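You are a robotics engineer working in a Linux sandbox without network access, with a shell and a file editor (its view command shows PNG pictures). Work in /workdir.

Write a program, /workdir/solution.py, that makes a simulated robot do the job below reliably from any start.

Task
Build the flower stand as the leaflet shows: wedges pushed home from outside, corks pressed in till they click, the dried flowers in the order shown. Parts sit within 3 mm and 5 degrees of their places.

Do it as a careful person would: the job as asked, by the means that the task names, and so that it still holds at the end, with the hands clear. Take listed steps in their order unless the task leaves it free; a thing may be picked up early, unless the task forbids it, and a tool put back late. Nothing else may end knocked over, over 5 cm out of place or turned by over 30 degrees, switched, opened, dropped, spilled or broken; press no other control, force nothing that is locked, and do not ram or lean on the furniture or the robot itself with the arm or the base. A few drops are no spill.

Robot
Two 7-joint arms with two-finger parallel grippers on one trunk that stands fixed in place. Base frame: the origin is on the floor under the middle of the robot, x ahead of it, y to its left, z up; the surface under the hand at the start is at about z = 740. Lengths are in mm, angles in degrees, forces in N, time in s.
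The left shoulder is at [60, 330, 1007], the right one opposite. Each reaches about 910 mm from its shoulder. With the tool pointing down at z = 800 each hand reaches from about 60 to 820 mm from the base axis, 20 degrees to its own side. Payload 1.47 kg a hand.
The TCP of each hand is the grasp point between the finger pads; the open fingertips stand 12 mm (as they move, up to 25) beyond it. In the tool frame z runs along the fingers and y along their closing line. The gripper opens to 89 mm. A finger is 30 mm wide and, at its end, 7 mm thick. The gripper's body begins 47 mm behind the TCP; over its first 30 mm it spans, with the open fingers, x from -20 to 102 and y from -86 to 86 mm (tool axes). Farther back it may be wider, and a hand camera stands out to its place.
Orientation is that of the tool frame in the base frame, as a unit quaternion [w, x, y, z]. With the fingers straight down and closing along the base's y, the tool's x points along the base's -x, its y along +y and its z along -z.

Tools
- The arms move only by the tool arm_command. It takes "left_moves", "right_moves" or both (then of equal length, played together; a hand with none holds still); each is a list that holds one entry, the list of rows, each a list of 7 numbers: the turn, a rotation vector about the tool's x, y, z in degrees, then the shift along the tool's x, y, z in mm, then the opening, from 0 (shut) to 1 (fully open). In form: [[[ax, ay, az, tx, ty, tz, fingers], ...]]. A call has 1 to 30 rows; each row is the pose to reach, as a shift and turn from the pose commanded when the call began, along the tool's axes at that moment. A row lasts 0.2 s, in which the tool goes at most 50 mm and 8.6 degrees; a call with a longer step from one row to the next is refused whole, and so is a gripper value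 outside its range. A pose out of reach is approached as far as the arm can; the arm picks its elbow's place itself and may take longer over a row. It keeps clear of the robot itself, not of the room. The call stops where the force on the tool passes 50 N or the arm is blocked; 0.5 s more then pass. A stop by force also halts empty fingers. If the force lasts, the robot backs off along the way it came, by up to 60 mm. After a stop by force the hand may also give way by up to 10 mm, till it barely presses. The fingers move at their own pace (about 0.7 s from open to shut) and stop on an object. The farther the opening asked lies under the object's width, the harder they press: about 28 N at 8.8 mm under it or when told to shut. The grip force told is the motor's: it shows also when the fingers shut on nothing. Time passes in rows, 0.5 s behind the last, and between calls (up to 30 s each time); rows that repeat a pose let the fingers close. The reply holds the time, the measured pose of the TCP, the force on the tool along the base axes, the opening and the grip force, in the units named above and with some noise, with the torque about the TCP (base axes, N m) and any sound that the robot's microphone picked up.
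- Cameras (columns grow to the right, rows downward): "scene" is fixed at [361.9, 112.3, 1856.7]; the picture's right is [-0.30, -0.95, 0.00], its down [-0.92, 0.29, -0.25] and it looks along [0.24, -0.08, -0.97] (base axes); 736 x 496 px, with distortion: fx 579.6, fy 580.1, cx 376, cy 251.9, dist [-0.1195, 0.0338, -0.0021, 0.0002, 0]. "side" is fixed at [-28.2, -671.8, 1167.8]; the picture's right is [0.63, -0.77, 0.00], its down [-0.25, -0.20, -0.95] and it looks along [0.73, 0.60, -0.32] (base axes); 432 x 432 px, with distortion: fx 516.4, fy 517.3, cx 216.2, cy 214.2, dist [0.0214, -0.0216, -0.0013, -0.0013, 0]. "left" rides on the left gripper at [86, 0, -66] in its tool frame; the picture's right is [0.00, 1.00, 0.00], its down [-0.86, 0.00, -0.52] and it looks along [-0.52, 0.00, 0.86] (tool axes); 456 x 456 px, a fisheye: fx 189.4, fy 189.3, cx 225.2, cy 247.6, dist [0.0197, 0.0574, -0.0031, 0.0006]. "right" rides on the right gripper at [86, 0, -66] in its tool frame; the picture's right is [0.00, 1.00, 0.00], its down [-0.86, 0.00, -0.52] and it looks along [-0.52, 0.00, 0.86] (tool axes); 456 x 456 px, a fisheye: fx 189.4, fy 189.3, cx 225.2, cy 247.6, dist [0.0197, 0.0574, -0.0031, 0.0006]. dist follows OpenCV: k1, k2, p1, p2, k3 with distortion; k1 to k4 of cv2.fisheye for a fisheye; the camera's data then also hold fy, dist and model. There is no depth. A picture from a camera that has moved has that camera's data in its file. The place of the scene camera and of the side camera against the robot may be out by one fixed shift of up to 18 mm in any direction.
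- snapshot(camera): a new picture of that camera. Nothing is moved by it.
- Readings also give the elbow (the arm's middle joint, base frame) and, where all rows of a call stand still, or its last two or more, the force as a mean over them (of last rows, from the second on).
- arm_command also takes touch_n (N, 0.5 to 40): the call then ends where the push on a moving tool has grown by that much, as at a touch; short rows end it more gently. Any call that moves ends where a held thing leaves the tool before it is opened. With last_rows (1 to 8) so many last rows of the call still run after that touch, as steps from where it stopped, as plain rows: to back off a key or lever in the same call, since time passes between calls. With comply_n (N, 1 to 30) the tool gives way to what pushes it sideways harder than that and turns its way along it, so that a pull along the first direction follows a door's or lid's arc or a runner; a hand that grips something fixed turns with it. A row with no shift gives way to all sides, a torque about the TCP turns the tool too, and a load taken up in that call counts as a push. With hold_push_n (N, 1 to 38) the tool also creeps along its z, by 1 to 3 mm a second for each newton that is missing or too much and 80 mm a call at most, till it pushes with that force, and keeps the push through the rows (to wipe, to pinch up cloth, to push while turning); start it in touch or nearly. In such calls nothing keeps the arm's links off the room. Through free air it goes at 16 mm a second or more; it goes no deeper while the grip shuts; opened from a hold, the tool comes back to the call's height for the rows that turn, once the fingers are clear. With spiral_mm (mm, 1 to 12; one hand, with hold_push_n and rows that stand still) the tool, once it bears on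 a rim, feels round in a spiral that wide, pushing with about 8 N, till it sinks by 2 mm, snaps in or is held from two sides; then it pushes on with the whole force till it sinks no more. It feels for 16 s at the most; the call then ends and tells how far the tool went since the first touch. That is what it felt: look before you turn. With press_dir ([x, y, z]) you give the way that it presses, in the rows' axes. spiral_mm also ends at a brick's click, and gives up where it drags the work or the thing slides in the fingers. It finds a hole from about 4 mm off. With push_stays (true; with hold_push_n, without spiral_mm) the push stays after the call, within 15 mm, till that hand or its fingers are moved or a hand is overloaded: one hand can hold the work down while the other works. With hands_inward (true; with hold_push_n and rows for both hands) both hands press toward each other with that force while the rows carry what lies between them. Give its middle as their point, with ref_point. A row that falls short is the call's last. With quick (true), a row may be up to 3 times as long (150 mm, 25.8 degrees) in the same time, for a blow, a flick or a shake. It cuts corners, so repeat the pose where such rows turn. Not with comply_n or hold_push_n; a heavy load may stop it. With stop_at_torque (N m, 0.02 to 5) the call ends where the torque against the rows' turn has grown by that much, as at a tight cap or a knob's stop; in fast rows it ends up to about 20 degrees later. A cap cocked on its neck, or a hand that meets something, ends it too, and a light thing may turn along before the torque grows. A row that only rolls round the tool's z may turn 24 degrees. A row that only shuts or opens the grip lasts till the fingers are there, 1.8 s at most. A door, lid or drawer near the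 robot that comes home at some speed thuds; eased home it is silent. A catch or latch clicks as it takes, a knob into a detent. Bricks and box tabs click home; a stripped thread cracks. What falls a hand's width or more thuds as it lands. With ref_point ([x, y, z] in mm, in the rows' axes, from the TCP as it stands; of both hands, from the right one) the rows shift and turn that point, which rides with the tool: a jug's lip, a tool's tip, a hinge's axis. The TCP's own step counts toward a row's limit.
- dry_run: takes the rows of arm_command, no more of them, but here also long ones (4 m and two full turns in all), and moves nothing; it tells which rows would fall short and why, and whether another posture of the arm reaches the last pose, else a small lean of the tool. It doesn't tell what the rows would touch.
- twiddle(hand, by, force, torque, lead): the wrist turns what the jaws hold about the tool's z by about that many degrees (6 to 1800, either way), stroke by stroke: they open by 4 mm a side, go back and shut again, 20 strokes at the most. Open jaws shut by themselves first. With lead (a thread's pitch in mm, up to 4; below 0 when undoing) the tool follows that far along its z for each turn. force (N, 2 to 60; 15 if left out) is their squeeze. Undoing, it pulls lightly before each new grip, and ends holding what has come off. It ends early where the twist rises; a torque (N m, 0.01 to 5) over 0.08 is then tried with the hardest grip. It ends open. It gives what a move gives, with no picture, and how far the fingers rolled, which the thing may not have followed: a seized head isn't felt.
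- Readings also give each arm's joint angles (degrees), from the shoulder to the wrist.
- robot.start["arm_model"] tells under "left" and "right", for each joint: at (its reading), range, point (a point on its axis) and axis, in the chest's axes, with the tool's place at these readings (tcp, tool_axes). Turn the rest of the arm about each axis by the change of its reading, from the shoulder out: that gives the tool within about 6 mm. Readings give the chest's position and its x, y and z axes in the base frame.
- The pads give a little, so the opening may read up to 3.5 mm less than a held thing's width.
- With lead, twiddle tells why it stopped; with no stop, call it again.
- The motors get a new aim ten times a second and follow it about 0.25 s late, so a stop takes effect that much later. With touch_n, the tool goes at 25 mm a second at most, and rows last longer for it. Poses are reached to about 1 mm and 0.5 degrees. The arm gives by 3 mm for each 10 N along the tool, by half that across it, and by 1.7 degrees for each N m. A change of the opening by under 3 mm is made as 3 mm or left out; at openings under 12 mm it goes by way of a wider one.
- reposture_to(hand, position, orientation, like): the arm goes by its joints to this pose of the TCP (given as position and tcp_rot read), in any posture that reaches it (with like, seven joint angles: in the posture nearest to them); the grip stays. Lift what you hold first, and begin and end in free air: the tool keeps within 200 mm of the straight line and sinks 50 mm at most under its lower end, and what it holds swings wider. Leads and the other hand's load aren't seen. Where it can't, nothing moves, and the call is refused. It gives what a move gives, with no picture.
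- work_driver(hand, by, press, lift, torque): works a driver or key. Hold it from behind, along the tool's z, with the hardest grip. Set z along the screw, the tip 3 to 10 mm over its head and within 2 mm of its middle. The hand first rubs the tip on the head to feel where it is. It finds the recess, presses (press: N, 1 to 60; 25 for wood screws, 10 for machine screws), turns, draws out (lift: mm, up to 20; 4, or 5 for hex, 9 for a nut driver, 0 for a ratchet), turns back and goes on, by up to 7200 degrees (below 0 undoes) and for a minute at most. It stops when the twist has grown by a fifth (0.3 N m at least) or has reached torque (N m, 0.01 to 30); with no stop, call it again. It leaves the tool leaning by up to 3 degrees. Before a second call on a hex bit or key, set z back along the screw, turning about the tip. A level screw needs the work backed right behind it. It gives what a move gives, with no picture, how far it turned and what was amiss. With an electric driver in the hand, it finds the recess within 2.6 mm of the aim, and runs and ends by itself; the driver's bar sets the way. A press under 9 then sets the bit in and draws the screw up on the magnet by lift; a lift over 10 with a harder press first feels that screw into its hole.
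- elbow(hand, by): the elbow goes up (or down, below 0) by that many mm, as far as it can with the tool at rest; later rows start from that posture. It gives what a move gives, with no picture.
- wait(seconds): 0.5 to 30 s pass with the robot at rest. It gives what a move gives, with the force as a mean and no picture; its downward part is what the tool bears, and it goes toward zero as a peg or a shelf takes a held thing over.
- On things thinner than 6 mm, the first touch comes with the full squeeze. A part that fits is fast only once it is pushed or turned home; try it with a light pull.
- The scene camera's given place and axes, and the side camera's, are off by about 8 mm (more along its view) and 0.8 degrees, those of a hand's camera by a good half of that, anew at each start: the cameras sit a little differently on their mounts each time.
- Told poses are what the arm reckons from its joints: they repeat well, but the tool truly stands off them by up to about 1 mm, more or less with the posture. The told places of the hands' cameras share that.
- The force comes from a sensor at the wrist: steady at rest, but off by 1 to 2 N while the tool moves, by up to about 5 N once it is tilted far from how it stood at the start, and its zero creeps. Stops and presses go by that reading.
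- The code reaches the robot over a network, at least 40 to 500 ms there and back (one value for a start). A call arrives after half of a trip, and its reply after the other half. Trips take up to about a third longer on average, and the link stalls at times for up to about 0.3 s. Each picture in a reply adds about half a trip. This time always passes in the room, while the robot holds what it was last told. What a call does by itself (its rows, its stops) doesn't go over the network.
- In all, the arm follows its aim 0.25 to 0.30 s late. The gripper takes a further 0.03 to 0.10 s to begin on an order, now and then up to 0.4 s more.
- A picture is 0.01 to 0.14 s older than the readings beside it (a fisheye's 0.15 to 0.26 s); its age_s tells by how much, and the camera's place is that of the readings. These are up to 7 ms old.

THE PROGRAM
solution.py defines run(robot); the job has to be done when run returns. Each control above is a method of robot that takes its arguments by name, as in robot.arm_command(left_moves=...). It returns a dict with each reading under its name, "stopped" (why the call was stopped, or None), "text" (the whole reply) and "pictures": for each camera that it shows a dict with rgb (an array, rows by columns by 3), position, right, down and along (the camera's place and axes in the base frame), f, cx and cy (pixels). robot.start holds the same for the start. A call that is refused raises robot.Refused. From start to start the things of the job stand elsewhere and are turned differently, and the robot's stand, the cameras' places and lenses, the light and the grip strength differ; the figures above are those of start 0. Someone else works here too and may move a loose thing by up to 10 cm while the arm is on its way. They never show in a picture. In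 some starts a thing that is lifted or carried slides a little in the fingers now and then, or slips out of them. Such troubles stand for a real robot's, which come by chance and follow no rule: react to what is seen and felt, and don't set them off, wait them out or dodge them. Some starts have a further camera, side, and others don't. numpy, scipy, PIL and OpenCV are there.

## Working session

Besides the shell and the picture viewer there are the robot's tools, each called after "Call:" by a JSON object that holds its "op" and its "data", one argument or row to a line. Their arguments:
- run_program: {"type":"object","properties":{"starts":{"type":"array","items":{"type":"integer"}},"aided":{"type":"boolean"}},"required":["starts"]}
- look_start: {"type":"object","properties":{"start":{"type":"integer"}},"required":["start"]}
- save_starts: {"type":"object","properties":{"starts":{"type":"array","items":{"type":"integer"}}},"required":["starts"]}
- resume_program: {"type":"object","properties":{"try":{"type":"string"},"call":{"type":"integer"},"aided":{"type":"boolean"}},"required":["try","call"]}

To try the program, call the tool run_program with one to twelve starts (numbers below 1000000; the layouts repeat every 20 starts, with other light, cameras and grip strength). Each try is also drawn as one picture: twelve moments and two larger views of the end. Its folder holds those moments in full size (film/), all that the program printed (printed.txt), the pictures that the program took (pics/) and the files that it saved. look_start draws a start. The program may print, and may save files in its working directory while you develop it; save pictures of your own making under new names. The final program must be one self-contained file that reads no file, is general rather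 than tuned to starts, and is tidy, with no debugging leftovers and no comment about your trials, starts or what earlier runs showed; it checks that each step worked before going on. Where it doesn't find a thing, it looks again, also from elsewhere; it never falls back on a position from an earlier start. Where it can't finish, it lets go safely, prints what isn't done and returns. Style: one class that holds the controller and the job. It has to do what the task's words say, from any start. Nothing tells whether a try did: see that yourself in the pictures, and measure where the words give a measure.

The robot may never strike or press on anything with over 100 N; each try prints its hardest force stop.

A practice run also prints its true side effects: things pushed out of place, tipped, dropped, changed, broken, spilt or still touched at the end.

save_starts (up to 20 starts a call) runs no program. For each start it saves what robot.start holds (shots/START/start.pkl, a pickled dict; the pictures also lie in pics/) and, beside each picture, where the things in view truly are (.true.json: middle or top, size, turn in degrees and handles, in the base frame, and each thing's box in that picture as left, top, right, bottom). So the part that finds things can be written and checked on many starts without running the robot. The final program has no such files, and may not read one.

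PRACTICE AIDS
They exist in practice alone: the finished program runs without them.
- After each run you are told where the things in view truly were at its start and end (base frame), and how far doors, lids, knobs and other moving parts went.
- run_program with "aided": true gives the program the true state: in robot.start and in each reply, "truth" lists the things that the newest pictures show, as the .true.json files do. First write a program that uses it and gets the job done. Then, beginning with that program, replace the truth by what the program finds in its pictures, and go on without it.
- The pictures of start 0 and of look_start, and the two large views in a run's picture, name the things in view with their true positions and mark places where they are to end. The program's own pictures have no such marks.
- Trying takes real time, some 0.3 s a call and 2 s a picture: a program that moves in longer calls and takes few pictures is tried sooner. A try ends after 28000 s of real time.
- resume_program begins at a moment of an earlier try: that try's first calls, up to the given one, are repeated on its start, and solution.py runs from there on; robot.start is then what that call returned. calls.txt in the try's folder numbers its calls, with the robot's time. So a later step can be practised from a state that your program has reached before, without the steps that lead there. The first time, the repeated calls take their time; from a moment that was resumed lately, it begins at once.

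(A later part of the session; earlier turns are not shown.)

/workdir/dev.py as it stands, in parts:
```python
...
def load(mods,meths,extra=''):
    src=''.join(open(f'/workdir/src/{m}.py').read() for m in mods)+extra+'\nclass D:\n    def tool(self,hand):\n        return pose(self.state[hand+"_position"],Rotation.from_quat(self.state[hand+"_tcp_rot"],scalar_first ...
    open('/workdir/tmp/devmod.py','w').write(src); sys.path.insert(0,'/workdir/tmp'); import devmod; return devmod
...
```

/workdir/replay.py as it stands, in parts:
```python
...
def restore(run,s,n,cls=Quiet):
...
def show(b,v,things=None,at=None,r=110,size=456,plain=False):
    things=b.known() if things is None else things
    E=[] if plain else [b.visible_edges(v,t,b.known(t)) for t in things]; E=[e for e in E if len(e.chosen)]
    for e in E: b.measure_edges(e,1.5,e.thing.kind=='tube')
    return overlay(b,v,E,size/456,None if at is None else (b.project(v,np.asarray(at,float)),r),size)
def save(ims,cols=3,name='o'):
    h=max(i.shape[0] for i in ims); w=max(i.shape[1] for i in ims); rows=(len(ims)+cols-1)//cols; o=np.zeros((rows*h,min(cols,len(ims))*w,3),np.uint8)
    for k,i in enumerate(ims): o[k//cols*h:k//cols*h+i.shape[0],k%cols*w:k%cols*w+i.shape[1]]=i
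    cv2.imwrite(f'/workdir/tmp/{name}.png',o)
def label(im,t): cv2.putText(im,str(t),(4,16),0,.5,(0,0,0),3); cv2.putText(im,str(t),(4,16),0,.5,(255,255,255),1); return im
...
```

```bash
cd /workdir && for s in 36 50 29; do echo "=== $s"; W=200 ./lg.py 9 $s 0 2000 q | awk '/PLAN lavender/{f=1} f' | grep -v "^ *search\|confirm .* edges" | cut -c1-200 | head -75; done
```

```text
=== 36
 PLAN lavender right seat 0 cost 18.4 grasp 2 [704. -297. 890.]
 confirm lavender (702.8 -297.5 829.7) y155 t2 ERR[0.8 -0.5 -0.3 y0 t-0]
823 SETBACK it found no way there; nothing moved
 PLAN lavender right seat 0 cost 2.7 grasp 6 [704. -296. 1110.]
828 k69 sight 0.56 0.55 moved 1.3 plin 0.69/24 pale 0.55/53 dark 0.36/11 post 0.47/23 tube 0.29/12 tube 0.16/2 cork 0.67/40 cork 0.62/30 wedg 0.18/11 lave 0.21/41
 sight plinth (534.0 37.3 751.0) y-63 t0L ERR[-1.0 0.3 -0.0 y-0 t0] | lavender (521.5 102.0 956.8) y162 t0 ERR[0.5 0.0 -0.2 y0 t0]
830 k70 sight 0.57 0.56 moved 0.2 plin 0.69/24 pale 0.59/53 dark 0.36/11 post 0.47/23 tube 0.28/12 tube 0.28/4 cork 0.66/39 cork 0.61/30 wedg 0.19/11 lave 0.21/41
 sight plinth (534.0 37.1 751.0) y-63 t0L ERR[-1.0 0.1 -0.0 y-0 t0] | lavender (520.7 103.9 959.1) y162 t0 ERR[0.7 -0.1 -0.9 y0 t0]
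837 lowered lavender left 0.5 [-0. 0. 0.]
843 k71 sight 0.61 0.60 moved 0.7 plin 0.68/37 pale 0.61/79 dark 0.47/32 post 0.19/8 post 0.39/23 lave 0.57/49 tube 0.24/19 tube 0.18/10 tube 0.16/10 tube 0.22/5 cork 0.65/47 cork 0.59/43 cork 0.66/44
 sight plinth (533.3 36.9 750.9) y-63 t0L ERR[-1.7 -0.1 -0.1 y0 t0] | wedge (500.2 140.1 840.3) y117 t0 ERR[-1.8 0.1 0.3 y0 t0]
 check lave 0.57/0.74
 PLAN billy button left seat 0 cost 9.9 grasp 2 [704. -185. 879.]
 confirm billy button (701.7 -186.0 819.2) y-172 t1 ERR[-0.3 -1.0 0.2 y0 t-1]
868 k73 sight 0.37 0.30 0.07 moved 2.8 pale 0.32/10 post 0.41/13 lave 0.46/16 wedg 0.39/18 bill 0.08/30
 sight plinth (534.3 34.3 751.0) y-63 t0L ERR[-0.7 -2.7 -0.0 y0 t0] | billy button (539.0 63.8 948.6) y-122 t0 ERR[0.0 -0.2 0.6 y0 t-1]
875 lowered billy button left 1.3 [-0. -0. 0.]
881 k74 sight 0.55 0.54 moved 0.3 plin 0.57/21 pale 0.49/75 dark 0.35/25 post 0.39/51 post 0.55/44 lave 0.38/47 bill 0.40/42 tube 0.14/10 tube 0.20/10 tube 0.12/1 tube 0.15/12 cork 0.57/44 cork 0.69/5
 sight plinth (534.2 34.1 751.1) y-63 t0L ERR[-0.8 -2.9 0.1 y0 t0] | wedge (501.6 137.5 840.5) y117 t0 ERR[-0.4 -2.5 0.5 y0 t0]
 check bill 0.40/0.55
 PLAN globe amaranth right seat 0 cost 8.4 grasp 3 [703. -353. 879.]
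 confirm globe amaranth (701.3 -354.2 820.0) y-96 t1 ERR[-0.7 -1.2 0.0 y0 t-1]
909 k76 slid 0.39 0.39 [-0.2 -0.5 0.2] [-0. 0.1 0.]
 sight 0.51 0.50 moved 0.9 plin 0.50/168 pale 0.65/211 dark 0.44/123 post 0.51/105 post 0.33/28 lave 0.53/93 bill 0.46/97 tube 0.27/53 tube 0.41/32 tube 0.34/45 tube 0.35/42 cork 0.52/78 cork 0.53/91 
 sight plinth (534.0 34.9 750.8) y-63 t0L ERR[-1.0 -2.1 -0.2 y0 t0] | globe amaranth (558.8 22.2 948.3) y-108 t0 ERR[-0.2 -0.8 0.3 y0 t-1]
914 k77 slid 0.44 0.44 [-0.2 -0.5 0.2] [-0. 0. 0.]
 sight 0.51 0.50 moved 0.2 plin 0.52/170 pale 0.65/203 dark 0.43/121 post 0.49/105 post 0.32/28 lave 0.56/93 bill 0.48/97 tube 0.26/52 tube 0.38/31 tube 0.28/45 tube 0.31/41 cork 0.53/80 cork 0.51/91 
 sight plinth (534.0 34.8 750.9) y-63 t0L ERR[-1.0 -2.2 -0.1 y-0 t0] | globe amaranth (560.8 24.5 949.2) y-108 t1 ERR[-0.2 -0.5 0.2 y0 t-0]
922 lowered globe amaranth left 0.3 [0. 0. -0.]
928 k78 sight 0.60 0.59 moved 1.0 plin 0.71/142 pale 0.63/100 dark 0.59/162 post 0.48/69 post 0.58/93 lave 0.55/55 bill 0.49/56 glob 0.47/57 tube 0.45/57 tube 0.40/55 tube 0.47/58 tube 0.61/44 cork 0.
 sight plinth (534.0 35.7 750.9) y-63 t0L ERR[-1.0 -1.3 -0.1 y0 t0] | wedge (500.7 140.5 840.1) y117 t0 ERR[-1.3 0.5 0.1 y0 t0]
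 check glob 0.47/0.69
 PLAN bunny tail right seat 0 cost 6.1 grasp 2 [704. -241. 886.]
 confirm bunny tail (701.7 -242.8 825.3) y-114 t2 ERR[-0.3 -1.8 -0.7 y0 t-0]
956 k80 slid 0.26 0.28 [0.2 -0.8 -0.4] [0.1 -1. 0.]
 sight 0.49 0.48 moved 1.0 plin 0.56/188 pale 0.61/181 dark 0.49/118 post 0.46/85 post 0.42/44 lave 0.52/95 bill 0.31/65 glob 0.58/46 tube 0.21/24 tube 0.34/21 tube 0.20/22 tube 0.18/23 cork 0.51/65 c
 sight plinth (534.9 35.2 751.0) y-63 t0L ERR[-0.1 -1.8 -0.0 y-0 t0] | bunny tail (581.2 -13.8 954.6) y-78 t0 ERR[0.2 -1.8 -0.4 y0 t-1]
964 lowered bunny tail left 1.1 [0. -0. 0.]
970 k81 sight 0.53 0.53 moved 0.9 plin 0.80/55 pale 0.59/76 dark 0.34/29 post 0.26/10 post 0.34/17 lave 0.51/49 bill 0.51/39 glob 0.49/28 bunn 0.34/44 tube 0.31/7 tube 0.14/11 tube 0.36/10 tube 0.21/7
 sight plinth (535.7 34.9 751.1) y-63 t0L ERR[0.7 -2.1 0.1 y0 t0] | wedge (502.8 138.1 840.5) y117 t0 ERR[0.8 -1.9 0.5 y0 t0]
 check bunn 0.34/0.50
 PLAN sign right seat 0 cost 5.9 grasp 3 [500. -270. 763.]
 confirm sign (498.1 -269.8 762.7) y-90 t0L ERR[-1.9 0.2 -0.3 y0 t0]
990 k83 slid 0.42 0.61 [3.3 1.7 -1.7] [5.9 -0.3 0.2]
 sight 0.65 0.64 moved 2.5 plin 0.76/178 dark 0.57/122 post 0.49/33 post 0.70/31 tube 0.23/8 tube 0.28/5 tube 0.30/16 tube 0.39/5 sign 0.42/46
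 sight plinth (534.7 37.0 751.6) y-63 t0L ERR[-0.3 0.0 0.6 y0 t0] | sign (502.3 17.7 788.4) y-63 t0L ERR[-0.7 -0.3 1.4 y0 t0]
992 k84 slid 0.70 0.72 [-0.1 0.1 0.2] [0.5 0. 0.]
 sight 0.69 0.68 moved 0.4 plin 0.75/178 dark 0.59/111 post 0.47/30 post 0.69/33 tube 0.20/14 tube 0.32/6 tube 0.35/10 tube 0.37/4 sign 0.70/46
 sight plinth (534.7 37.4 751.8) y-63 t0L ERR[-0.3 0.4 0.8 y0 t0] | sign (501.3 20.2 787.6) y-63 t0L ERR[-0.7 -0.8 1.6 y0 t-1]
997 lowered sign left 13.5 [0. 0. -0.]
998 k85 slid 0.18 0.65 [1.1 0.7 1.9] [1.3 -0.1 0.1]
 sight 0.63 0.62 SLID moved 0.2 plin 0.75/178 dark 0.60/105 post 0.48/29 post 0.68/31 tube 0.24/13 tube 0.28/5 tube 0.31/13 tube 0.38/4 sign 0.65/46
 sight plinth (534.8 37.3 751.8) y-63 t0L ERR[-0.2 0.3 0.8 y0 t0] | sign (501.2 19.3 786.8) y-63 t1L ERR[-0.8 -0.7 1.8 y0 t0]
1003 lowered sign left 13.8 [0. 0. -0.]
1004 k86 slid 0.67 0.68 [-0.1 0. 0.] [-0.2 -0. 0.]
 sight 0.68 0.67 moved 0.4 plin 0.75/178 dark 0.61/111 post 0.49/29 post 0.65/30 tube 0.13/13 tube 0.28/4 tube 0.28/11 tube 0.30/4 sign 0.67/46
 sight plinth (534.5 37.4 751.5) y-63 t0L ERR[-0.5 0.4 0.5 y0 t0] | sign (500.4 20.0 786.6) y-63 t0L ERR[-0.6 -0.0 1.6 y-0 t-2]
1009 lowered sign left 14.2 [0.7 0.4 -0.]
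1010 k87 slid 0.67 0.68 [-0.2 0. 0.1] [0. -0.1 0.1]
 sight 0.69 0.68 moved 0.3 plin 0.76/178 dark 0.60/111 post 0.53/29 post 0.70/32 tube 0.15/13 tube 0.32/4 tube 0.30/8 tube 0.30/4 sign 0.67/46
 sight plinth (534.4 37.2 751.5) y-63 t0L ERR[-0.6 0.2 0.5 y0 t0] | sign (501.3 20.5 785.8) y-63 t0L ERR[-0.7 -0.5 1.8 y0 t-2]
1014 lowered sign left 4.1 [-0.7 -0.4 0.]
1017 k88 sight 0.65 0.64 moved 0.4 plin 0.75/176 pale 0.71/94 dark 0.59/156 post 0.36/42 post 0.69/42 tube 0.33/36 tube 0.08/2 tube 0.33/36 wedg 0.39/5 sign 0.65/39
 sight plinth (534.6 37.4 751.6) y-63 t0L ERR[-0.4 0.4 0.6 y0 t0] | sign (500.7 20.1 767.4) y-63 t0L ERR[-0.3 1.1 0.4 y0 t0]
 check sign 0.65/0.31
1030 k89 sight 0.56 0.56 moved 0.5 plin 0.77/271 pale 0.62/323 dark 0.53/246 post 0.46/122 post 0.60/90 lave 0.47/77 bill 0.37/91 glob 0.31/94 bunn 0.29/70 tube 0.25/46 tube 0.34/43 tube 0.21/41 tube 
 sight plinth (534.2 37.4 751.4) y-63 t0L ERR[-0.8 0.4 0.4 y0 t0] | sign (500.4 20.3 767.4) y-63 t0L ERR[-0.6 1.3 0.4 y0 t0]
 check pale 0.62/0.76 dark 0.53/0.36 post 0.46/0.74 post 0.60/0.54 lave 0.47/0.75 bill 0.37/0.52 glob 0.31/0.66 bunn 0.29/0.08 tube 0.25/-0.02 tube 0.34/0.09 tube 0.21/0.02 tube 0.32/-0.18 cork 0.62/0
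1041 END cpu 77
=== 50
 PLAN lavender right seat 0 cost 15.7 grasp 4 [753. -246. 890.]
 confirm lavender (751.6 -246.4 829.5) y148 t2 ERR[-0.4 -0.4 -0.5 y0 t1]
698 k75 sight 0.45 0.44 moved 2.1 plin 0.45/13 pale 0.63/21 dark 0.41/8 post 0.38/17 cork 0.32/9 wedg 0.07/10 lave 0.24/36
 sight plinth (566.7 45.0 751.0) y-56 t0L ERR[-0.3 1.0 -0.0 y0 t0] | lavender (546.9 109.2 958.8) y139 t0 ERR[-0.1 0.2 -0.2 y0 t0]
704 lowered lavender left 0.3 [-0. 0. 0.]
709 k76 sight 0.55 0.54 moved 0.6 plin 0.67/59 pale 0.58/67 dark 0.36/37 post 0.22/9 post 0.48/17 lave 0.47/48 tube 0.15/9 tube 0.24/16 tube 0.20/9 tube 0.18/9 cork 0.54/29 cork 0.67/39 cork 0.51/34 c
 sight plinth (566.1 45.1 751.2) y-56 t0L ERR[-0.9 1.1 0.2 y0 t0] | wedge (520.5 143.6 840.5) y124 t0L ERR[1.5 -3.4 0.5 y0 t0]
 check lave 0.47/0.71
 PLAN billy button left seat 0 cost 6.7 grasp 2 [752. -134. 879.]
 confirm billy button (751.9 -134.4 819.7) y-165 t3 ERR[0.9 -0.4 0.7 y0 t1]
739 k78 sight 0.29 0.28 0.05 moved 0.6 pale 0.08/5 lave 0.46/11 wedg 0.51/10 bill 0.06/31
 sight plinth (565.8 45.5 751.0) y-56 t0L ERR[-1.2 1.5 0.0 y0 t0] | billy button (568.2 72.8 947.8) y-116 t0 ERR[0.2 0.8 -0.2 y0 t-1]
745 lowered billy button left 0.7 [-0. -0. 0.]
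750 k79 sight 0.58 0.55 moved 2.9 plin 0.53/9 pale 0.61/69 dark 0.54/21 post 0.61/38 post 0.40/46 lave 0.40/48 bill 0.40/42 tube 0.12/11 tube 0.05/11 tube 0.12/7 tube 0.17/4 cork 0.65/54 cork 0.62/43 
 sight plinth (567.3 43.1 751.2) y-56 t0L ERR[0.3 -0.9 0.2 y0 t0] | wedge (519.9 144.4 840.6) y125 t0L ERR[0.9 -2.6 0.6 y1 t0]
 check bill 0.40/0.60
 PLAN globe amaranth right seat 0 cost 6.6 grasp 3 [752. -302. 879.]
 confirm globe amaranth (750.3 -303.7 820.0) y-111 t1 ERR[-0.7 -1.7 0.0 y0 t-1]
776 k81 slid 0.50 0.53 [1. 6.8 0.6] [-0.1 2.9 0.]
 sight 0.53 0.52 moved 1.1 plin 0.55/173 pale 0.66/214 dark 0.50/127 post 0.43/47 post 0.56/100 lave 0.57/90 bill 0.43/97 tube 0.32/39 tube 0.29/53 tube 0.30/33 tube 0.27/46 cork 0.49/89 cork 0.52/75 
 sight plinth (567.2 42.1 750.7) y-56 t0L ERR[0.2 -1.9 -0.3 y0 t0] | globe amaranth (595.4 36.3 949.4) y-101 t0 ERR[0.4 -1.7 0.4 y0 t-1]
783 lowered globe amaranth left 1.2 [0. 0. -0.]
788 k82 sight 0.62 0.61 moved 1.0 plin 0.76/131 pale 0.70/91 dark 0.62/164 post 0.59/94 post 0.56/68 lave 0.61/52 bill 0.45/55 glob 0.43/58 tube 0.64/43 tube 0.41/58 tube 0.40/55 tube 0.48/58 cork 0.5
 sight plinth (566.7 42.9 750.9) y-56 t0L ERR[-0.3 -1.1 -0.1 y0 t0] | wedge (519.9 143.5 840.2) y125 t0L ERR[0.9 -3.5 0.2 y1 t0]
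 check glob 0.43/0.60
 PLAN bunny tail right seat 0 cost 5.5 grasp 2 [753. -190. 886.]
 confirm bunny tail (750.8 -192.3 825.2) y-110 t1 ERR[-1.2 -2.3 -0.8 y0 t-1]
812 k84 slid 0.40 0.40 [0.2 -0.8 0.3] [0.1 -0.2 -0.]
 sight 0.53 0.52 moved 0.8 plin 0.59/196 pale 0.65/200 dark 0.47/129 post 0.44/64 post 0.47/66 lave 0.47/98 bill 0.44/86 glob 0.56/46 tube 0.26/31 tube 0.21/22 tube 0.26/19 tube 0.23/25 cork 0.59/35 c
 sight plinth (566.7 42.1 750.7) y-56 t0L ERR[-0.3 -1.9 -0.3 y0 t0] | bunny tail (618.0 -2.0 955.9) y-86 t0 ERR[-0.0 -2.0 -1.1 y0 t0]
819 lowered bunny tail left 0.2 [0. -0. 0.]
825 k85 sight 0.54 0.54 moved 0.8 plin 0.77/67 pale 0.59/81 dark 0.55/29 post 0.50/21 post 0.41/19 lave 0.53/49 bill 0.42/46 glob 0.42/46 bunn 0.20/43 tube 0.29/9 tube 0.14/11 tube 0.08/12 tube 0.26/1
 sight plinth (567.2 41.8 751.2) y-56 t0L ERR[0.2 -2.2 0.2 y0 t0] | wedge (521.2 141.3 840.6) y124 t0L ERR[2.2 -5.7 0.6 y0 t0]
 check bunn 0.20/0.43
 PLAN sign right seat 0 cost 3.3 grasp 2 [550. -220. 763.]
 confirm sign (548.4 -219.4 762.7) y-90 t0L ERR[-1.6 0.6 -0.3 y-0 t0]
847 k87 slid 0.60 0.66 [0.4 0.4 -0.1] [1.3 -0.1 0.1]
 sight 0.69 0.68 moved 1.9 plin 0.76/178 pale 0.62/41 dark 0.63/109 post 0.69/42 post 0.56/39 tube 0.28/6 tube 0.21/12 tube 0.42/7 tube 0.21/14 sign 0.60/46
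 sight plinth (567.1 43.7 751.9) y-56 t0L ERR[0.1 -0.3 0.9 y0 t0] | sign (536.6 22.4 788.2) y-56 t0L ERR[-0.4 -0.6 1.2 y0 t0]
851 lowered sign left 3.1 [0. 0. -0.]
854 k88 sight 0.65 0.65 moved 0.2 plin 0.76/178 pale 0.71/94 dark 0.61/164 post 0.69/42 post 0.42/42 tube 0.59/12 tube 0.41/47 tube 0.46/12 tube 0.33/46 cork 0.48/15 cork 0.53/15 wedg 0.25/4 sign 0.57
 sight plinth (567.3 43.7 751.8) y-56 t0L ERR[0.3 -0.3 0.8 y-0 t0] | sign (535.8 22.4 767.6) y-56 t0L ERR[-0.2 -0.6 0.6 y-1 t0]
 check sign 0.57/0.24
876 k89 sight 0.55 0.55 moved 0.7 plin 0.74/340 pale 0.63/386 dark 0.47/355 post 0.62/146 post 0.47/156 lave 0.50/77 bill 0.32/98 glob 0.45/100 bunn 0.42/72 tube 0.31/68 tube 0.30/66 tube 0.23/54 tube
 sight plinth (567.0 44.0 751.2) y-56 t0L ERR[-0.0 -0.0 0.2 y0 t0] | sign (535.6 22.6 767.1) y-56 t0L ERR[-0.4 -0.4 0.1 y-1 t0]
 check pale 0.63/0.75 dark 0.47/0.27 post 0.62/0.58 post 0.47/0.75 lave 0.50/0.78 bill 0.32/0.45 glob 0.45/0.77 bunn 0.42/0.12 tube 0.31/0.27 tube 0.30/0.26 tube 0.23/0.14 tube 0.25/0.11 cork 0.57/0.8
883 END cpu 66
=== 29
 PLAN lavender right seat None cost 23.6 grasp 2 [703. -295. 890.] park [783. -307. 749.]
 confirm lavender (700.5 -296.7 829.4) y-140 t1 ERR[-0.5 -0.7 -0.6 y0 t0]
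491 SETBACK it found no way there; nothing moved
 PLAN lavender right seat None cost 22.0 grasp 6 [701. -296. 1160.] park [818. -464. 749.]
 SETBACK it found no way there; nothing moved
 PLAN lavender right seat None cost 20.2 grasp 6 [701. -296. 1160.] park [789. -433. 749.]
 SETBACK it found no way there; nothing moved
 PLAN lavender right seat None cost 23.7 grasp 6 [701. -296. 1160.] park [743. -14. 749.]
 SETBACK it found no way there; nothing moved
 PLAN lavender right seat None cost 29.0 grasp 6 [701. -296. 1160.] park [788. -76. 749.]
 SETBACK it found no way there; nothing moved
 PLAN lavender right seat None cost 21.3 grasp 6 [701. -296. 1160.] park [846. -467. 749.]
 SETBACK it found no way there; nothing moved
 PLAN lavender right seat None cost 25.9 grasp 6 [701. -296. 1160.] park [789. -430. 749.]
 SETBACK it found no way there; nothing moved
 PLAN lavender right seat None cost 27.5 grasp 6 [701. -296. 1160.] park [422. -353. 749.]
532 k31 search lavender 53 53 [534.6 -439.1 753.9] fill 0.90 edges 0.50 True
 inspect lavender (486.3 -403.6 748.6) y136 t85L ERR[0.3 0.4 3.6 y0 t-3]
 way out wedge 2997 [12.7 11.4 13.1 11.2 10.7 10.6 13.7 12.9 16.3 12.9] []
 PLAN wedge right seat None cost 38.0 grasp 68 loose [673. -300. 758.] park [439. -417. 740.]
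 confirm wedge (672.7 -299.8 758.0) y89 t0L ERR[-0.3 0.2 0.0 y-0 t0]
575 k33 search wedge 72 66 [443.4 -419. 750.9] fill 0.89 edges 0.59 False
 inspect wedge (443.4 -419.0 750.9) y152 t0 ERR[0.4 1.0 0.9 y1 t0]
 PLAN wedge right seat 1 cost 8.5 grasp 11 [443. -419. 751.]
 confirm wedge (443.9 -418.8 751.2) y151 t0 ERR[0.9 1.2 1.2 y0 t0]
603 k35 slid 0.34 0.38 [-0.2 0.4 -1.3] [-0. -4.5 -0.]
 sight 0.70 0.69 moved 1.1 plin 0.74/133 pale 0.15/1 dark 0.42/30 post 0.55/11 wedg 0.34/6
 sight plinth (550.2 25.6 751.0) y-63 t0L ERR[0.2 0.6 -0.0 y0 t0] | wedge (501.1 158.5 842.5) y118 t0 ERR[-0.9 0.5 0.5 y1 t-1]
608 k36 slid 0.22 0.38 [-0.4 0.7 -0.8] [-0. -4.3 -0.]
 sight 0.62 0.41 0.61 moved 0.2 plin 0.68/145 pale 0.26/11 dark 0.48/56 post 0.48/19 wedg 0.03/1 wedg 0.22/6
 sight plinth (550.4 25.7 751.0) y-63 t0L ERR[0.4 0.7 0.0 y0 t0] | wedge (513.1 135.7 840.7) y117 t0 ERR[-0.9 0.7 0.7 y0 t0]
 wedge out 8.0 0.0
611 k37 sight 0.63 0.61 moved 0.5 plin 0.73/136 pale 0.68/66 dark 0.46/50 post 0.54/44 post 0.40/24 wedg 0.10/12 wedg 0.48/45
 sight plinth (550.1 25.4 751.3) y-63 t0L ERR[-0.9 0.4 0.3 y0 t0] | wedge (512.9 136.9 841.1) y117 t0 ERR[-1.1 1.9 1.1 y-0 t0]
 check wedg 0.48/0.51
626 k38 sight 0.61 0.60 moved 1.6 plin 0.57/143 pale 0.74/262 dark 0.46/140 post 0.56/87 post 0.58/68 wedg 0.37/29 wedg 0.48/70
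 sight plinth (551.3 24.2 751.4) y-63 t0L ERR[0.3 -0.8 0.4 y0 t0] | wedge (514.3 134.8 840.6) y117 t1 ERR[0.3 -0.2 0.6 y0 t1]
 check wedg 0.48/0.69
638 pinched 30.0
 k39 sight 0.59 0.58 moved 0.4 plin 0.53/141 pale 0.76/252 dark 0.37/131 post 0.57/88 post 0.56/63 wedg 0.37/32 wedg 0.47/68
 sight plinth (550.9 24.1 751.4) y-63 t0L ERR[-0.1 -0.9 0.4 y0 t0] | wedge (517.4 127.8 840.5) y117 t0 ERR[0.4 -0.2 0.5 y0 t0]
 check wedg 0.47/0.20
661 k40 search tube 131 121 [482.1 -100.9 752.5] fill 0.91 edges 0.66 True
 inspect tube (482.1 -100.9 752.5) y14 t90L ERR[0.1 0.1 -0.5 y0 t0]
698 k41 search tube 135 134 [698.5 -103.1 752.5] fill 0.95 edges 0.78 True
 inspect tube (698.5 -103.1 752.5) y165 t90L ERR[-0.5 0.9 -0.5 y0 t0]
 PLAN tube right seat 3 cost 5.3 grasp 13 [482. -101. 752.]
 confirm tube (480.6 -99.3 752.4) y104 t90L ERR[-1.4 1.7 -0.6 y0 t0]
733 k43 slid 0.41 0.44 [0.4 -1.3 -0.] [-0. 0.6 0.]
 sight 0.67 0.68 moved 1.2 plin 0.81/105 pale 0.74/143 dark 0.32/27 post 0.49/15 wedg 0.05/3 tube 0.41/48
 sight plinth (551.2 25.3 751.2) y-63 t0L ERR[0.2 0.3 0.2 y0 t0] | tube (597.5 -27.1 886.8) y102 t0L ERR[0.5 0.9 0.8 y0 t-1]
739 lowered tube left 0.7 [0. -0. 0.]
741 k44 sight 0.66 0.65 moved 0.7 plin 0.78/96 pale 0.73/165 dark 0.35/32 post 0.09/0 post 0.50/23 tube 0.20/40 wedg 0.34/6 wedg 0.52/19
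 sight plinth (550.8 25.9 751.3) y-63 t0L ERR[-0.2 0.9 0.3 y0 t0] | wedge (517.3 129.3 840.6) y117 t0 ERR[0.3 1.3 0.6 y0 t0]
 check tube 0.20/0.17
 PLAN tube right seat 1 cost 3.5 grasp 10 [596. -178. 794.]
 confirm tube (596.4 -177.1 794.0) y117 t0L ERR[0.4 0.9 0.0 y0 t0]
759 k46 slid 0.48 0.51 [-0.1 0.6 0.7] [-0.1 -1.2 -0.]
 sight 0.74 0.73 moved 0.1 plin 0.79/98 pale 0.81/156 dark 0.39/8 post 0.66/38 wedg 0.47/26 tube 0.48/63
 sight plinth (550.7 25.9 751.4) y-63 t0L ERR[-0.3 0.9 0.4 y0 t0] | tube (556.2 53.3 886.1) y118 t0L ERR[0.2 0.3 0.1 y0 t0]
765 lowered tube left 2.5 [0. -0. 0.]
768 k47 sight 0.67 0.66 moved 0.5 plin 0.75/142 pale 0.80/190 dark 0.43/42 post 0.60/64 post 0.19/9 tube 0.28/22 tube 0.33/40 wedg 0.00/1 wedg 0.46/42
 sight plinth (550.4 26.2 751.1) y-63 t0L ERR[-0.6 1.2 0.1 y0 t0] | wedge (516.4 130.3 840.4) y118 t0 ERR[0.4 1.3 0.4 y1 t0]
 check tube 0.33/0.20
 PLAN tube right seat 2 cost 4.2 grasp 7 [659. -404. 786.]
 confirm tube (659.1 -405.7 786.0) y44 t0L ERR[0.1 -1.7 -0.0 y0 t0]
788 k49 slid 0.47 0.52 [-0.8 1.3 0.6] [0.1 -0.8 0.]
 sight 0.74 0.73 moved 0.6 plin 0.83/87 pale 0.85/158 post 0.72/36 tube 0.33/40 wedg 0.59/36 tube 0.47/61
 sight plinth (550.1 26.7 751.0) y-63 t0L ERR[-0.9 1.7 -0.0 y0 t0] | tube (574.7 14.3 886.0) y117 t0L ERR[0.7 -0.7 -0.0 y0 t-1]
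795 lowered tube left 2.9 [0. -0. 0.]
797 k50 sight 0.67 0.66 moved 0.4 plin 0.82/86 pale 0.81/178 post 0.71/44 post 0.50/25 tube 0.17/40 tube 0.25/38 tube 0.32/40 wedg 0.17/6 wedg 0.58/36
 sight plinth (550.3 27.0 751.2) y-63 t0L ERR[-0.7 2.0 0.2 y0 t0] | wedge (516.7 130.5 840.4) y117 t1 ERR[0.7 1.5 0.4 y0 t1]
 check tube 0.25/0.19
 PLAN tube right seat None cost 37.1 grasp 20 [699. -103. 752.] park [727. -127. 752.]
 confirm tube (699.9 -103.6 752.5) y69 t90L ERR[0.9 0.4 -0.5 y0 t0]
```

```bash
cd /workdir && W=210 ./lg.py 9 51 625 830 q | cut -c1-210 | head -70
```

```text
631 k61 slid 0.32 0.34 [-0.1 -0. 0.3] [0. -1.3 -0.]
 sight 0.61 0.60 moved 0.6 plin 0.78/144 pale 0.66/130 dark 0.80/61 post 0.01/0 post 0.16/5 tube 0.17/34 tube 0.02/2 tube 0.08/8 cork 0.42/55 cork 0.50/38 cork 0.52/57 wedg 0.00/1 wedg 0.24/6 cork 0.32/52
 sight plinth (535.0 53.5 751.8) y-52 t0L ERR[1.0 -1.5 0.8 y-0 t0] | cork (508.0 119.1 875.2) y142 t0L
632 k62 slid 0.33 0.35 [0. -0.2 0.5] [0. -1.3 0.]
 sight 0.60 0.59 moved 0.4 plin 0.79/140 pale 0.66/126 dark 0.80/60 post 0.03/1 post 0.28/7 tube 0.15/32 tube 0.10/9 tube 0.16/12 cork 0.38/56 cork 0.49/38 cork 0.52/57 wedg 0.01/1 wedg 0.23/7 cork 0.33/52
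 sight plinth (534.8 53.7 751.5) y-52 t0L ERR[0.8 -1.3 0.5 y-0 t0] | cork (509.5 117.6 874.1) y143 t0L
636 lowered cork left 3.8 [-0. 0. 0.]
638 k63 sight 0.65 0.65 moved 0.4 plin 0.79/148 pale 0.68/181 dark 0.78/61 post 0.34/30 post 0.58/35 tube 0.10/16 cork 0.49/36 cork 0.46/56 cork 0.51/32 cork 0.61/45 wedg 0.13/9 wedg 0.18/15
 sight plinth (534.8 54.1 751.7) y-52 t0L ERR[0.8 -0.9 0.7 y-0 t0] | wedge (484.1 149.8 841.0) y128 t0 ERR[0.1 -1.2 1.0 y1 t0]
 check cork 0.46/0.87
641 k64 sight 0.68 0.67 moved 0.4 plin 0.79/148 pale 0.71/171 dark 0.82/61 post 0.30/8 post 0.52/24 tube 0.10/16 tube 0.14/3 cork 0.47/43 cork 0.43/53 cork 0.54/32 cork 0.60/51 wedg 0.04/4
 sight plinth (534.9 53.8 751.5) y-52 t0L ERR[0.9 -1.2 0.5 y-0 t0] | wedge (484.3 149.7 840.8) y128 t0 ERR[0.3 -1.3 0.8 y1 t0]
 check cork 0.43/0.86
649 pressed 27 True
 way out lavender 6 [inf] []
 PLAN lavender left seat 0 cost inf grasp 0 [656. 211. 746.]
 SETBACK no way was found to move the lavender
678 k65 search lavender 35 35 [656.2 211.2 745.8] fill 0.93 edges 0.58 False
 inspect lavender (596.1 212.3 742.6) y-2 t87 ERR[-0.9 0.3 -1.4 y0 t-1]
 way out lavender 6 [inf] []
 PLAN lavender left seat 0 cost inf grasp 0 [656. 211. 746.]
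 SETBACK no way was found to move the lavender
691 k66 search lavender 35 35 [655.8 211. 744.9] fill 0.93 edges 0.58 False
 inspect lavender (595.7 212.2 741.4) y70 t87 ERR[-1.3 0.2 -2.6 y0 t-1]
 way out lavender 6 [inf] []
 PLAN lavender left seat 0 cost inf grasp 0 [656. 211. 745.]
 SETBACK no way was found to move the lavender
705 k67 search lavender 40 40 [655.6 211.4 745.2] fill 0.92 edges 0.58 False
 inspect lavender (595.6 212.5 741.6) y70 t87 ERR[-1.4 0.5 -2.4 y0 t-1]
 way out lavender 6 [inf] []
 PLAN lavender left seat 0 cost inf grasp 0 [656. 211. 745.]
 SETBACK no way was found to move the lavender
719 k68 search lavender 40 40 [655.9 211.4 744.7] fill 0.91 edges 0.59 False
 inspect lavender (595.8 212.7 741.6) y72 t87 ERR[-1.2 0.7 -2.4 y0 t-1]
 way out lavender 6 [inf] []
 PLAN lavender left seat 0 cost inf grasp 0 [656. 211. 745.]
 SETBACK no way was found to move the lavender
732 k69 search lavender 39 39 [656.4 211.3 746.6] fill 0.92 edges 0.59 False
 inspect lavender (596.4 212.4 743.0) y-5 t87 ERR[-0.6 0.4 -1.0 y0 t-1]
 way out lavender 6 [inf] []
 PLAN lavender left seat 0 cost inf grasp 0 [656. 211. 747.]
 SETBACK no way was found to move the lavender
748 k70 search lavender 46 46 [654.9 212.8 753.9] fill 0.70 edges 0.50 True
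 inspect lavender (595.0 213.1 748.6) y-2 t85L ERR[-2.0 1.1 4.6 y0 t-3]
 PLAN lavender left seat 0 cost 6.4 grasp 2 [655. 213. 754.]
752 k71 confirm lavender edges 0.64 fill 0.73 moved 4.3
 confirm lavender (599.3 212.2 748.6) y179 t85L ERR[2.3 0.2 4.6 y0 t-3]
 SETBACK the lavender is not where it was
770 k72 search lavender 32 32 [656.9 211.3 745.7] fill 0.92 edges 0.56 False
 inspect lavender (596.8 212.3 742.9) y-2 t87 ERR[-0.2 0.3 -1.1 y0 t-1]
 way out lavender 6 [inf] []
 PLAN lavender left seat 0 cost inf grasp 0 [657. 211. 746.]
 SETBACK no way was found to move the lavender
785 k73 search lavender 38 38 [655.9 211.1 746.7] fill 0.90 edges 0.59 False
 inspect lavender (595.9 212.3 742.9) y-13 t86 ERR[-1.1 0.3 -1.1 y0 t-2]
 way out lavender 6 [inf] []
 PLAN lavender left seat 0 cost inf grasp 0 [656. 211. 747.]
 SETBACK no way was found to move the lavender
806 k74 search lavender 29 29 [655.7 211.4 744.8] fill 0.91 edges 0.60 False
 inspect lavender (595.6 212.3 741.7) y67 t87 ERR[-1.4 0.3 -2.3 y0 t-1]
 way out lavender 6 [inf] []
 PLAN lavender left seat 0 cost inf grasp 0 [656. 211. 745.]
 SETBACK no way was found to move the lavender
822 k75 search lavender 36 36 [655.7 211.4 744.9] fill 0.92 edges 0.57 False
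 inspect lavender (595.6 212.4 741.8) y66 t87 ERR[-1.4 0.4 -2.2 y0 t-1]
 way out lavender 6 [inf] []
 PLAN lavender left seat 0 cost inf grasp 0 [656. 211. 745.]
 SETBACK no way was found to move the lavender
828 END cpu 66
```

```bash
cd /workdir && cat > tmp/v.py <<'E'
"""v.py run start keep [r] : shows the views of a kept moment with the model"""
from replay import *
run,s=int(sys.argv[1]),int(sys.argv[2]); ims=[]
for a in sys.argv[3:]:
    if a=='plain': continue
    b,views,k=restore(run,s,int(a))
    for v in views: ims.append(label(show(b,v,plain='plain' in sys.argv),'%d k%s %s'%(s,a,k['tag'])))
save(ims[:9],3)
E
./py tmp/v.py 9 51 1 plain >/dev/null; ls runs/009_start51/film | head -20
```

```text
00_0s.png
01_26s.png
02_72s.png
03_97s.png
04_144s.png
05_184s.png
06_268s.png
07_338s.png
08_478s.png
09_595s.png
10_779s.png
11_828s.png
```

```bash
cd /workdir && for s in 21 29 34 42 51; do echo "== $s"; W=200 ./lg.py 9 $s 0 2000 q | grep "way out\|PLAN lav\|PLAN wedge\|PLAN billy\|PLAN globe\|PLAN bunny" | cut -c1-180 | head -12; done; cat tmp/wtruth.py
```

```text
== 21
 PLAN wedge right seat None cost 27.4 grasp 24 [631. -357. 750.] park [481. -451. 740.]
 PLAN wedge right seat 0 cost 2.5 grasp 10 [482. -447. 751.]
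 way out wedge 2461 [6.3] []
 PLAN wedge right seat None cost 25.8 grasp 68 loose [594. -177. 758.] park [752. -445. 740.]
 way out wedge 2573 [7.1] []
 PLAN wedge right seat None cost 28.4 grasp 68 loose [600. -175. 758.] park [434. -18. 740.]
 PLAN wedge right seat 1 cost 3.9 grasp 2 [433. -23. 752.]
 way out cork 483 [4.2] []
 PLAN lavender left seat 0 cost 9.8 grasp 2 [703. -245. 890.]
 PLAN lavender left seat 0 cost 4.0 grasp 6 [703. -247. 1110.]
 PLAN lavender left seat 0 cost 5.3 grasp 6 [525. 125. 1020.]
 PLAN lavender left seat 0 cost 1.8 grasp 6 [524. 126. 1020.]
== 29
 PLAN wedge right seat None cost 21.8 grasp 34 [456. -391. 743.] park [442. 5. 740.]
 PLAN wedge right seat 0 cost 2.7 grasp 2 [443. 11. 750.]
 way out wedge 2966 [inf inf inf 16.6 16.6 16.6 16.5 16.6 16.6 16.6 16.6 16.6] ['lavender', 'globe amaranth', 'bunny tail']
 way out bunny tail 6 [5.2] []
 PLAN bunny tail left seat None cost 24.5 grasp 2 [703. -240. 886.] park [581. 176. 749.]
 way out wedge 3006 [inf 17. 15.2 15.2 15.2 15.2 15.2 15.2 15.2 15.2 15.2] ['lavender', 'globe amaranth']
 way out globe amaranth 6 [3.2] []
 PLAN globe amaranth right seat None cost 22.1 grasp 2 [702. -352. 879.] park [436. -123. 749.]
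 way out wedge 2952 [inf 10.1 10.1 10.1 10.1 10.1 10.1 10.1 10.1 10.1] ['lavender']
 way out lavender 6 [5.1] []
 PLAN lavender right seat None cost 23.6 grasp 2 [703. -295. 890.] park [783. -307. 749.]
 PLAN lavender right seat None cost 22.0 grasp 6 [701. -296. 1160.] park [818. -464. 749.]
== 34
 PLAN wedge right seat 1 cost 4.2 grasp 12 [466. -355. 750.]
 PLAN wedge right seat 0 cost 5.5 grasp 2 [459. -285. 756.]
 PLAN lavender left seat 0 cost 11.9 grasp 2 [703. -246. 890.]
 PLAN lavender left seat 0 cost 2.8 grasp 6 [704. -245. 1110.]
 PLAN lavender left seat 0 cost 2.3 grasp 6 [506. 133. 1019.]
 PLAN lavender left seat 0 cost 3.3 grasp 6 [505. 133. 1019.]
 PLAN lavender left seat 0 cost 2.4 grasp 6 [506. 133. 1019.]
 PLAN lavender left seat 0 cost 3.1 grasp 6 [505. 133. 1019.]
 PLAN lavender left seat 0 cost 1.5 grasp 6 [506. 133. 1019.]
 PLAN lavender left seat 0 cost 2.6 grasp 6 [506. 133. 1020.]
 PLAN lavender left seat 0 cost 4.5 grasp 6 [506. 132. 1019.]
 PLAN lavender left seat 0 cost 5.2 grasp 6 [505. 133. 1019.]
== 42
 PLAN wedge right seat 0 cost 3.3 grasp 2 [577. -373. 758.]
 PLAN wedge right seat 1 cost 5.2 grasp 13 [505. -387. 751.]
 PLAN lavender right seat 0 cost 21.2 grasp 4 [753. -346. 890.]
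 PLAN lavender right seat 0 cost 10.4 grasp 6 [754. -346. 1185.]
 PLAN lavender right seat 0 cost 6.9 grasp 6 [754. -346. 1185.]
 PLAN lavender right seat 0 cost 12.1 grasp 6 [754. -346. 1185.]
 PLAN lavender right seat 0 cost 8.6 grasp 6 [754. -346. 1185.]
 PLAN lavender right seat 0 cost 16.0 grasp 6 [754. -346. 1185.]
 PLAN lavender right seat 0 cost 7.4 grasp 6 [754. -346. 1185.]
 PLAN lavender right seat 0 cost 9.0 grasp 6 [754. -346. 1185.]
 PLAN lavender right seat 0 cost 13.7 grasp 6 [754. -346. 1185.]
 PLAN lavender right seat 0 cost 9.4 grasp 6 [754. -346. 1185.]
== 51
 PLAN wedge right seat 0 cost 3.7 grasp 0 [457. -159. 755.]
 PLAN wedge right seat 1 cost 4.1 grasp 2 [455. -317. 754.]
 way out cork 866 [9.6 1.8] ['lavender']
 way out lavender 6 [5.3] []
 PLAN lavender left seat None cost 24.0 grasp 2 [703. -246. 890.] park [516. 214. 749.]
 way out lavender 6 [inf] []
 PLAN lavender left seat 0 cost inf grasp 0 [656. 211. 746.]
 way out lavender 6 [inf] []
 PLAN lavender left seat 0 cost inf grasp 0 [656. 211. 746.]
 way out lavender 6 [inf] []
 PLAN lavender left seat 0 cost inf grasp 0 [656. 211. 745.]
 way out lavender 6 [inf] []
from replay import *
run=int(sys.argv[1])
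for s in map(int,sys.argv[2:]):
  for n,k in kept(run,s).K.items():
    if k['tag']=='sight' and k['load'] and k['things'][k['load']['thing']]['kind']=='wedge':
        T=k['views'][0]['truth']; P=[t for t in T if t['name']=='stand plinth']
        if not P: continue
        P=P[0]; F=inverse(pose((*P['centre'][:2],740))@turn(Z,P['yaw'])); tool=k['views'][0]['tool']
        o=[]
        for nm in ('wedge','stepped post','pale rail'):
            c=[t for t in T if t['name']==nm]
            if c:
                t=min(c,key=lambda t:norm(tool[:3,3]-t['centre'])); o.append('%s %s y%d t%d'%(nm[:4],carry(F,t['centre']).round(1),(t['yaw']-P['yaw']+90)%180-90,t['tilt']))
        print(s,n,'guess' if k['more']['guesses'] else '     ',P['centre'][:2],' | '.join(o),'F',k['state'][k['load']['hand']+'_wrist_force'])
```

```bash
cd /workdir && cat > tmp/w0.py <<'E'
import json,glob
for l in range(20):
    T={}
    for f in glob.glob(f'shots/{l}/pics/*.true.json'):
        d=json.load(open(f)); d=d['things'] if isinstance(d,dict) else d
        for t in d: T[(t['name'],tuple(round(x/5) for x in t['centre']))]=t
    out=[]
    for (n,_),t in sorted(T.items()):
        if 'wedge' in n or 'parts tray' in n or 'lavender' in n or n=='tray': out.append('%s %s y%d t%d'%(n[:8],[round(x) for x in t['centre']],t.get('yaw',0),t.get('tilt',0)))
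    print(l,' | '.join(out))
E
./py tmp/w0.py
```

```text
0 lavender [702, -296, 830] y-90 t1 | wedge [457, -296, 750] y78 t0 | wedge [500, -188, 758] y90 t0
1 lavender [701, -247, 830] y-90 t1 | wedge [594, -178, 758] y-75 t0 | wedge [630, -357, 750] y36 t0
2 lavender [752, -346, 830] y-90 t1 | wedge [505, -387, 750] y53 t0 | wedge [576, -374, 758] y-99 t0
3 lavender [701, -397, 830] y-90 t1 | wedge [453, -269, 745] y59 t109 | wedge [466, -316, 757] y162 t25
4 lavender [702, -196, 830] y-90 t1 | wedge [452, -179, 754] y-11 t13 | wedge [595, -298, 756] y77 t19
5 lavender [701, -246, 830] y-90 t1 | wedge [591, -359, 743] y-21 t90 | wedge [747, -160, 750] y138 t0
6 lavender [701, -297, 830] y-90 t1 | wedge [462, -184, 756] y169 t19 | wedge [667, -318, 758] y77 t0
7 lavender [696, -181, 830] y-86 t1 | wedge [516, -141, 758] y83 t0 | wedge [522, -286, 758] y81 t0
8 lavender [702, -246, 830] y-90 t1 | wedge [461, -182, 755] y167 t18 | wedge [501, -358, 743] y-159 t90
9 lavender [701, -297, 830] y-90 t1 | wedge [455, -391, 743] y109 t90 | wedge [673, -300, 758] y89 t0
10 lavender [751, -247, 830] y-90 t1 | wedge [568, -157, 758] y63 t0 | wedge [711, -352, 750] y-155 t0
11 lavender [702, -246, 830] y-90 t1 | wedge [455, -317, 754] y-32 t15 | wedge [458, -159, 755] y23 t16
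12 lavender [702, -396, 830] y-90 t1 | wedge [446, -489, 743] y61 t90 | wedge [449, -356, 743] y-55 t90
13 lavender [702, -396, 830] y-90 t1 | wedge [456, -504, 750] y-8 t0 | wedge [528, -303, 758] y74 t0
14 lavender [702, -246, 830] y-90 t1 | wedge [459, -284, 755] y29 t17 | wedge [466, -354, 750] y143 t0
15 lavender [701, -197, 830] y-90 t1 | wedge [460, -283, 743] y90 t90 | wedge [614, -30, 743] y26 t90
16 lavender [702, -297, 830] y-90 t2 | wedge [456, -173, 747] y-31 t98 | wedge [461, -198, 755] y-144 t20
17 lavender [751, -247, 830] y-90 t1 | wedge [574, -237, 758] y-94 t0 | wedge [706, -92, 750] y175 t0
18 lavender [701, -297, 830] y-90 t1 | wedge [454, -325, 754] y21 t14 | wedge [494, -132, 754] y-79 t13
19 lavender [701, -197, 830] y-90 t1 | wedge [451, -166, 743] y-69 t90 | wedge [497, -219, 758] y167 t0
```

```bash
cd /workdir && grep -n "inspect wedge (67" runs/009_start29/log.txt | head -3; W=200 ./lg.py 9 29 0 460 q | grep "search wedge\|way out\|PLAN" | cut -c1-150; cat > tmp/v2.py <<'E'
from replay import *
b,views,k=restore(9,29,int(sys.argv[1]))
save([show(b,v,at=(673,-300,758),r=70,plain=True) for v in views],3)
E
```

```text
212: 240.3   inspect wedge (673.3 -299.6 758.0) y89 t0L ERR[0.3 0.4 0.0 y-0 t0]
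 search wedge 123 81 [455. -390.5 743.] fill 0.75 edges 0.61 True
 search wedge 42 37 [673.4 -300.3 758.] fill 0.28 edges 0.35 True
 search wedge 5 5 [813.3 101.6 768.6] fill -0.04 edges 0.16 False
 PLAN post left seat 1 cost 1.2 grasp 2 [724. 205. 794.]
 PLAN post left seat 0 cost 1.7 grasp 2 [591. 219. 802.]
 PLAN dark rail left seat 0 cost 1.5 grasp 4 [555. 405. 761.]
 PLAN pale rail left seat 0 cost 0.8 grasp 4 [560. 320. 761.]
212 k16 search wedge 54 52 [455.6 -390.8 743.1] fill 0.76 edges 0.54 True
240 k17 search wedge 71 70 [673.3 -299.6 758.] fill 0.44 edges 0.37 True
 PLAN wedge right seat None cost 21.8 grasp 34 [456. -391. 743.] park [442. 5. 740.]
292 k19 search wedge 75 52 [443.1 11.4 750.] fill 0.70 edges 0.53 True
 PLAN wedge right seat 0 cost 2.7 grasp 2 [443. 11. 750.]
 way out wedge 2966 [inf inf inf 16.6 16.6 16.6 16.5 16.6 16.6 16.6 16.6 16.6] ['lavender', 'globe amaranth', 'bunny tail']
 way out bunny tail 6 [5.2] []
 PLAN bunny tail left seat None cost 24.5 grasp 2 [703. -240. 886.] park [581. 176. 749.]
 way out wedge 3006 [inf 17. 15.2 15.2 15.2 15.2 15.2 15.2 15.2 15.2 15.2] ['lavender', 'globe amaranth']
 way out globe amaranth 6 [3.2] []
 PLAN globe amaranth right seat None cost 22.1 grasp 2 [702. -352. 879.] park [436. -123. 749.]
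```

```bash
cd /workdir && ./py tmp/v2.py 17
```

```text
(no output)
```

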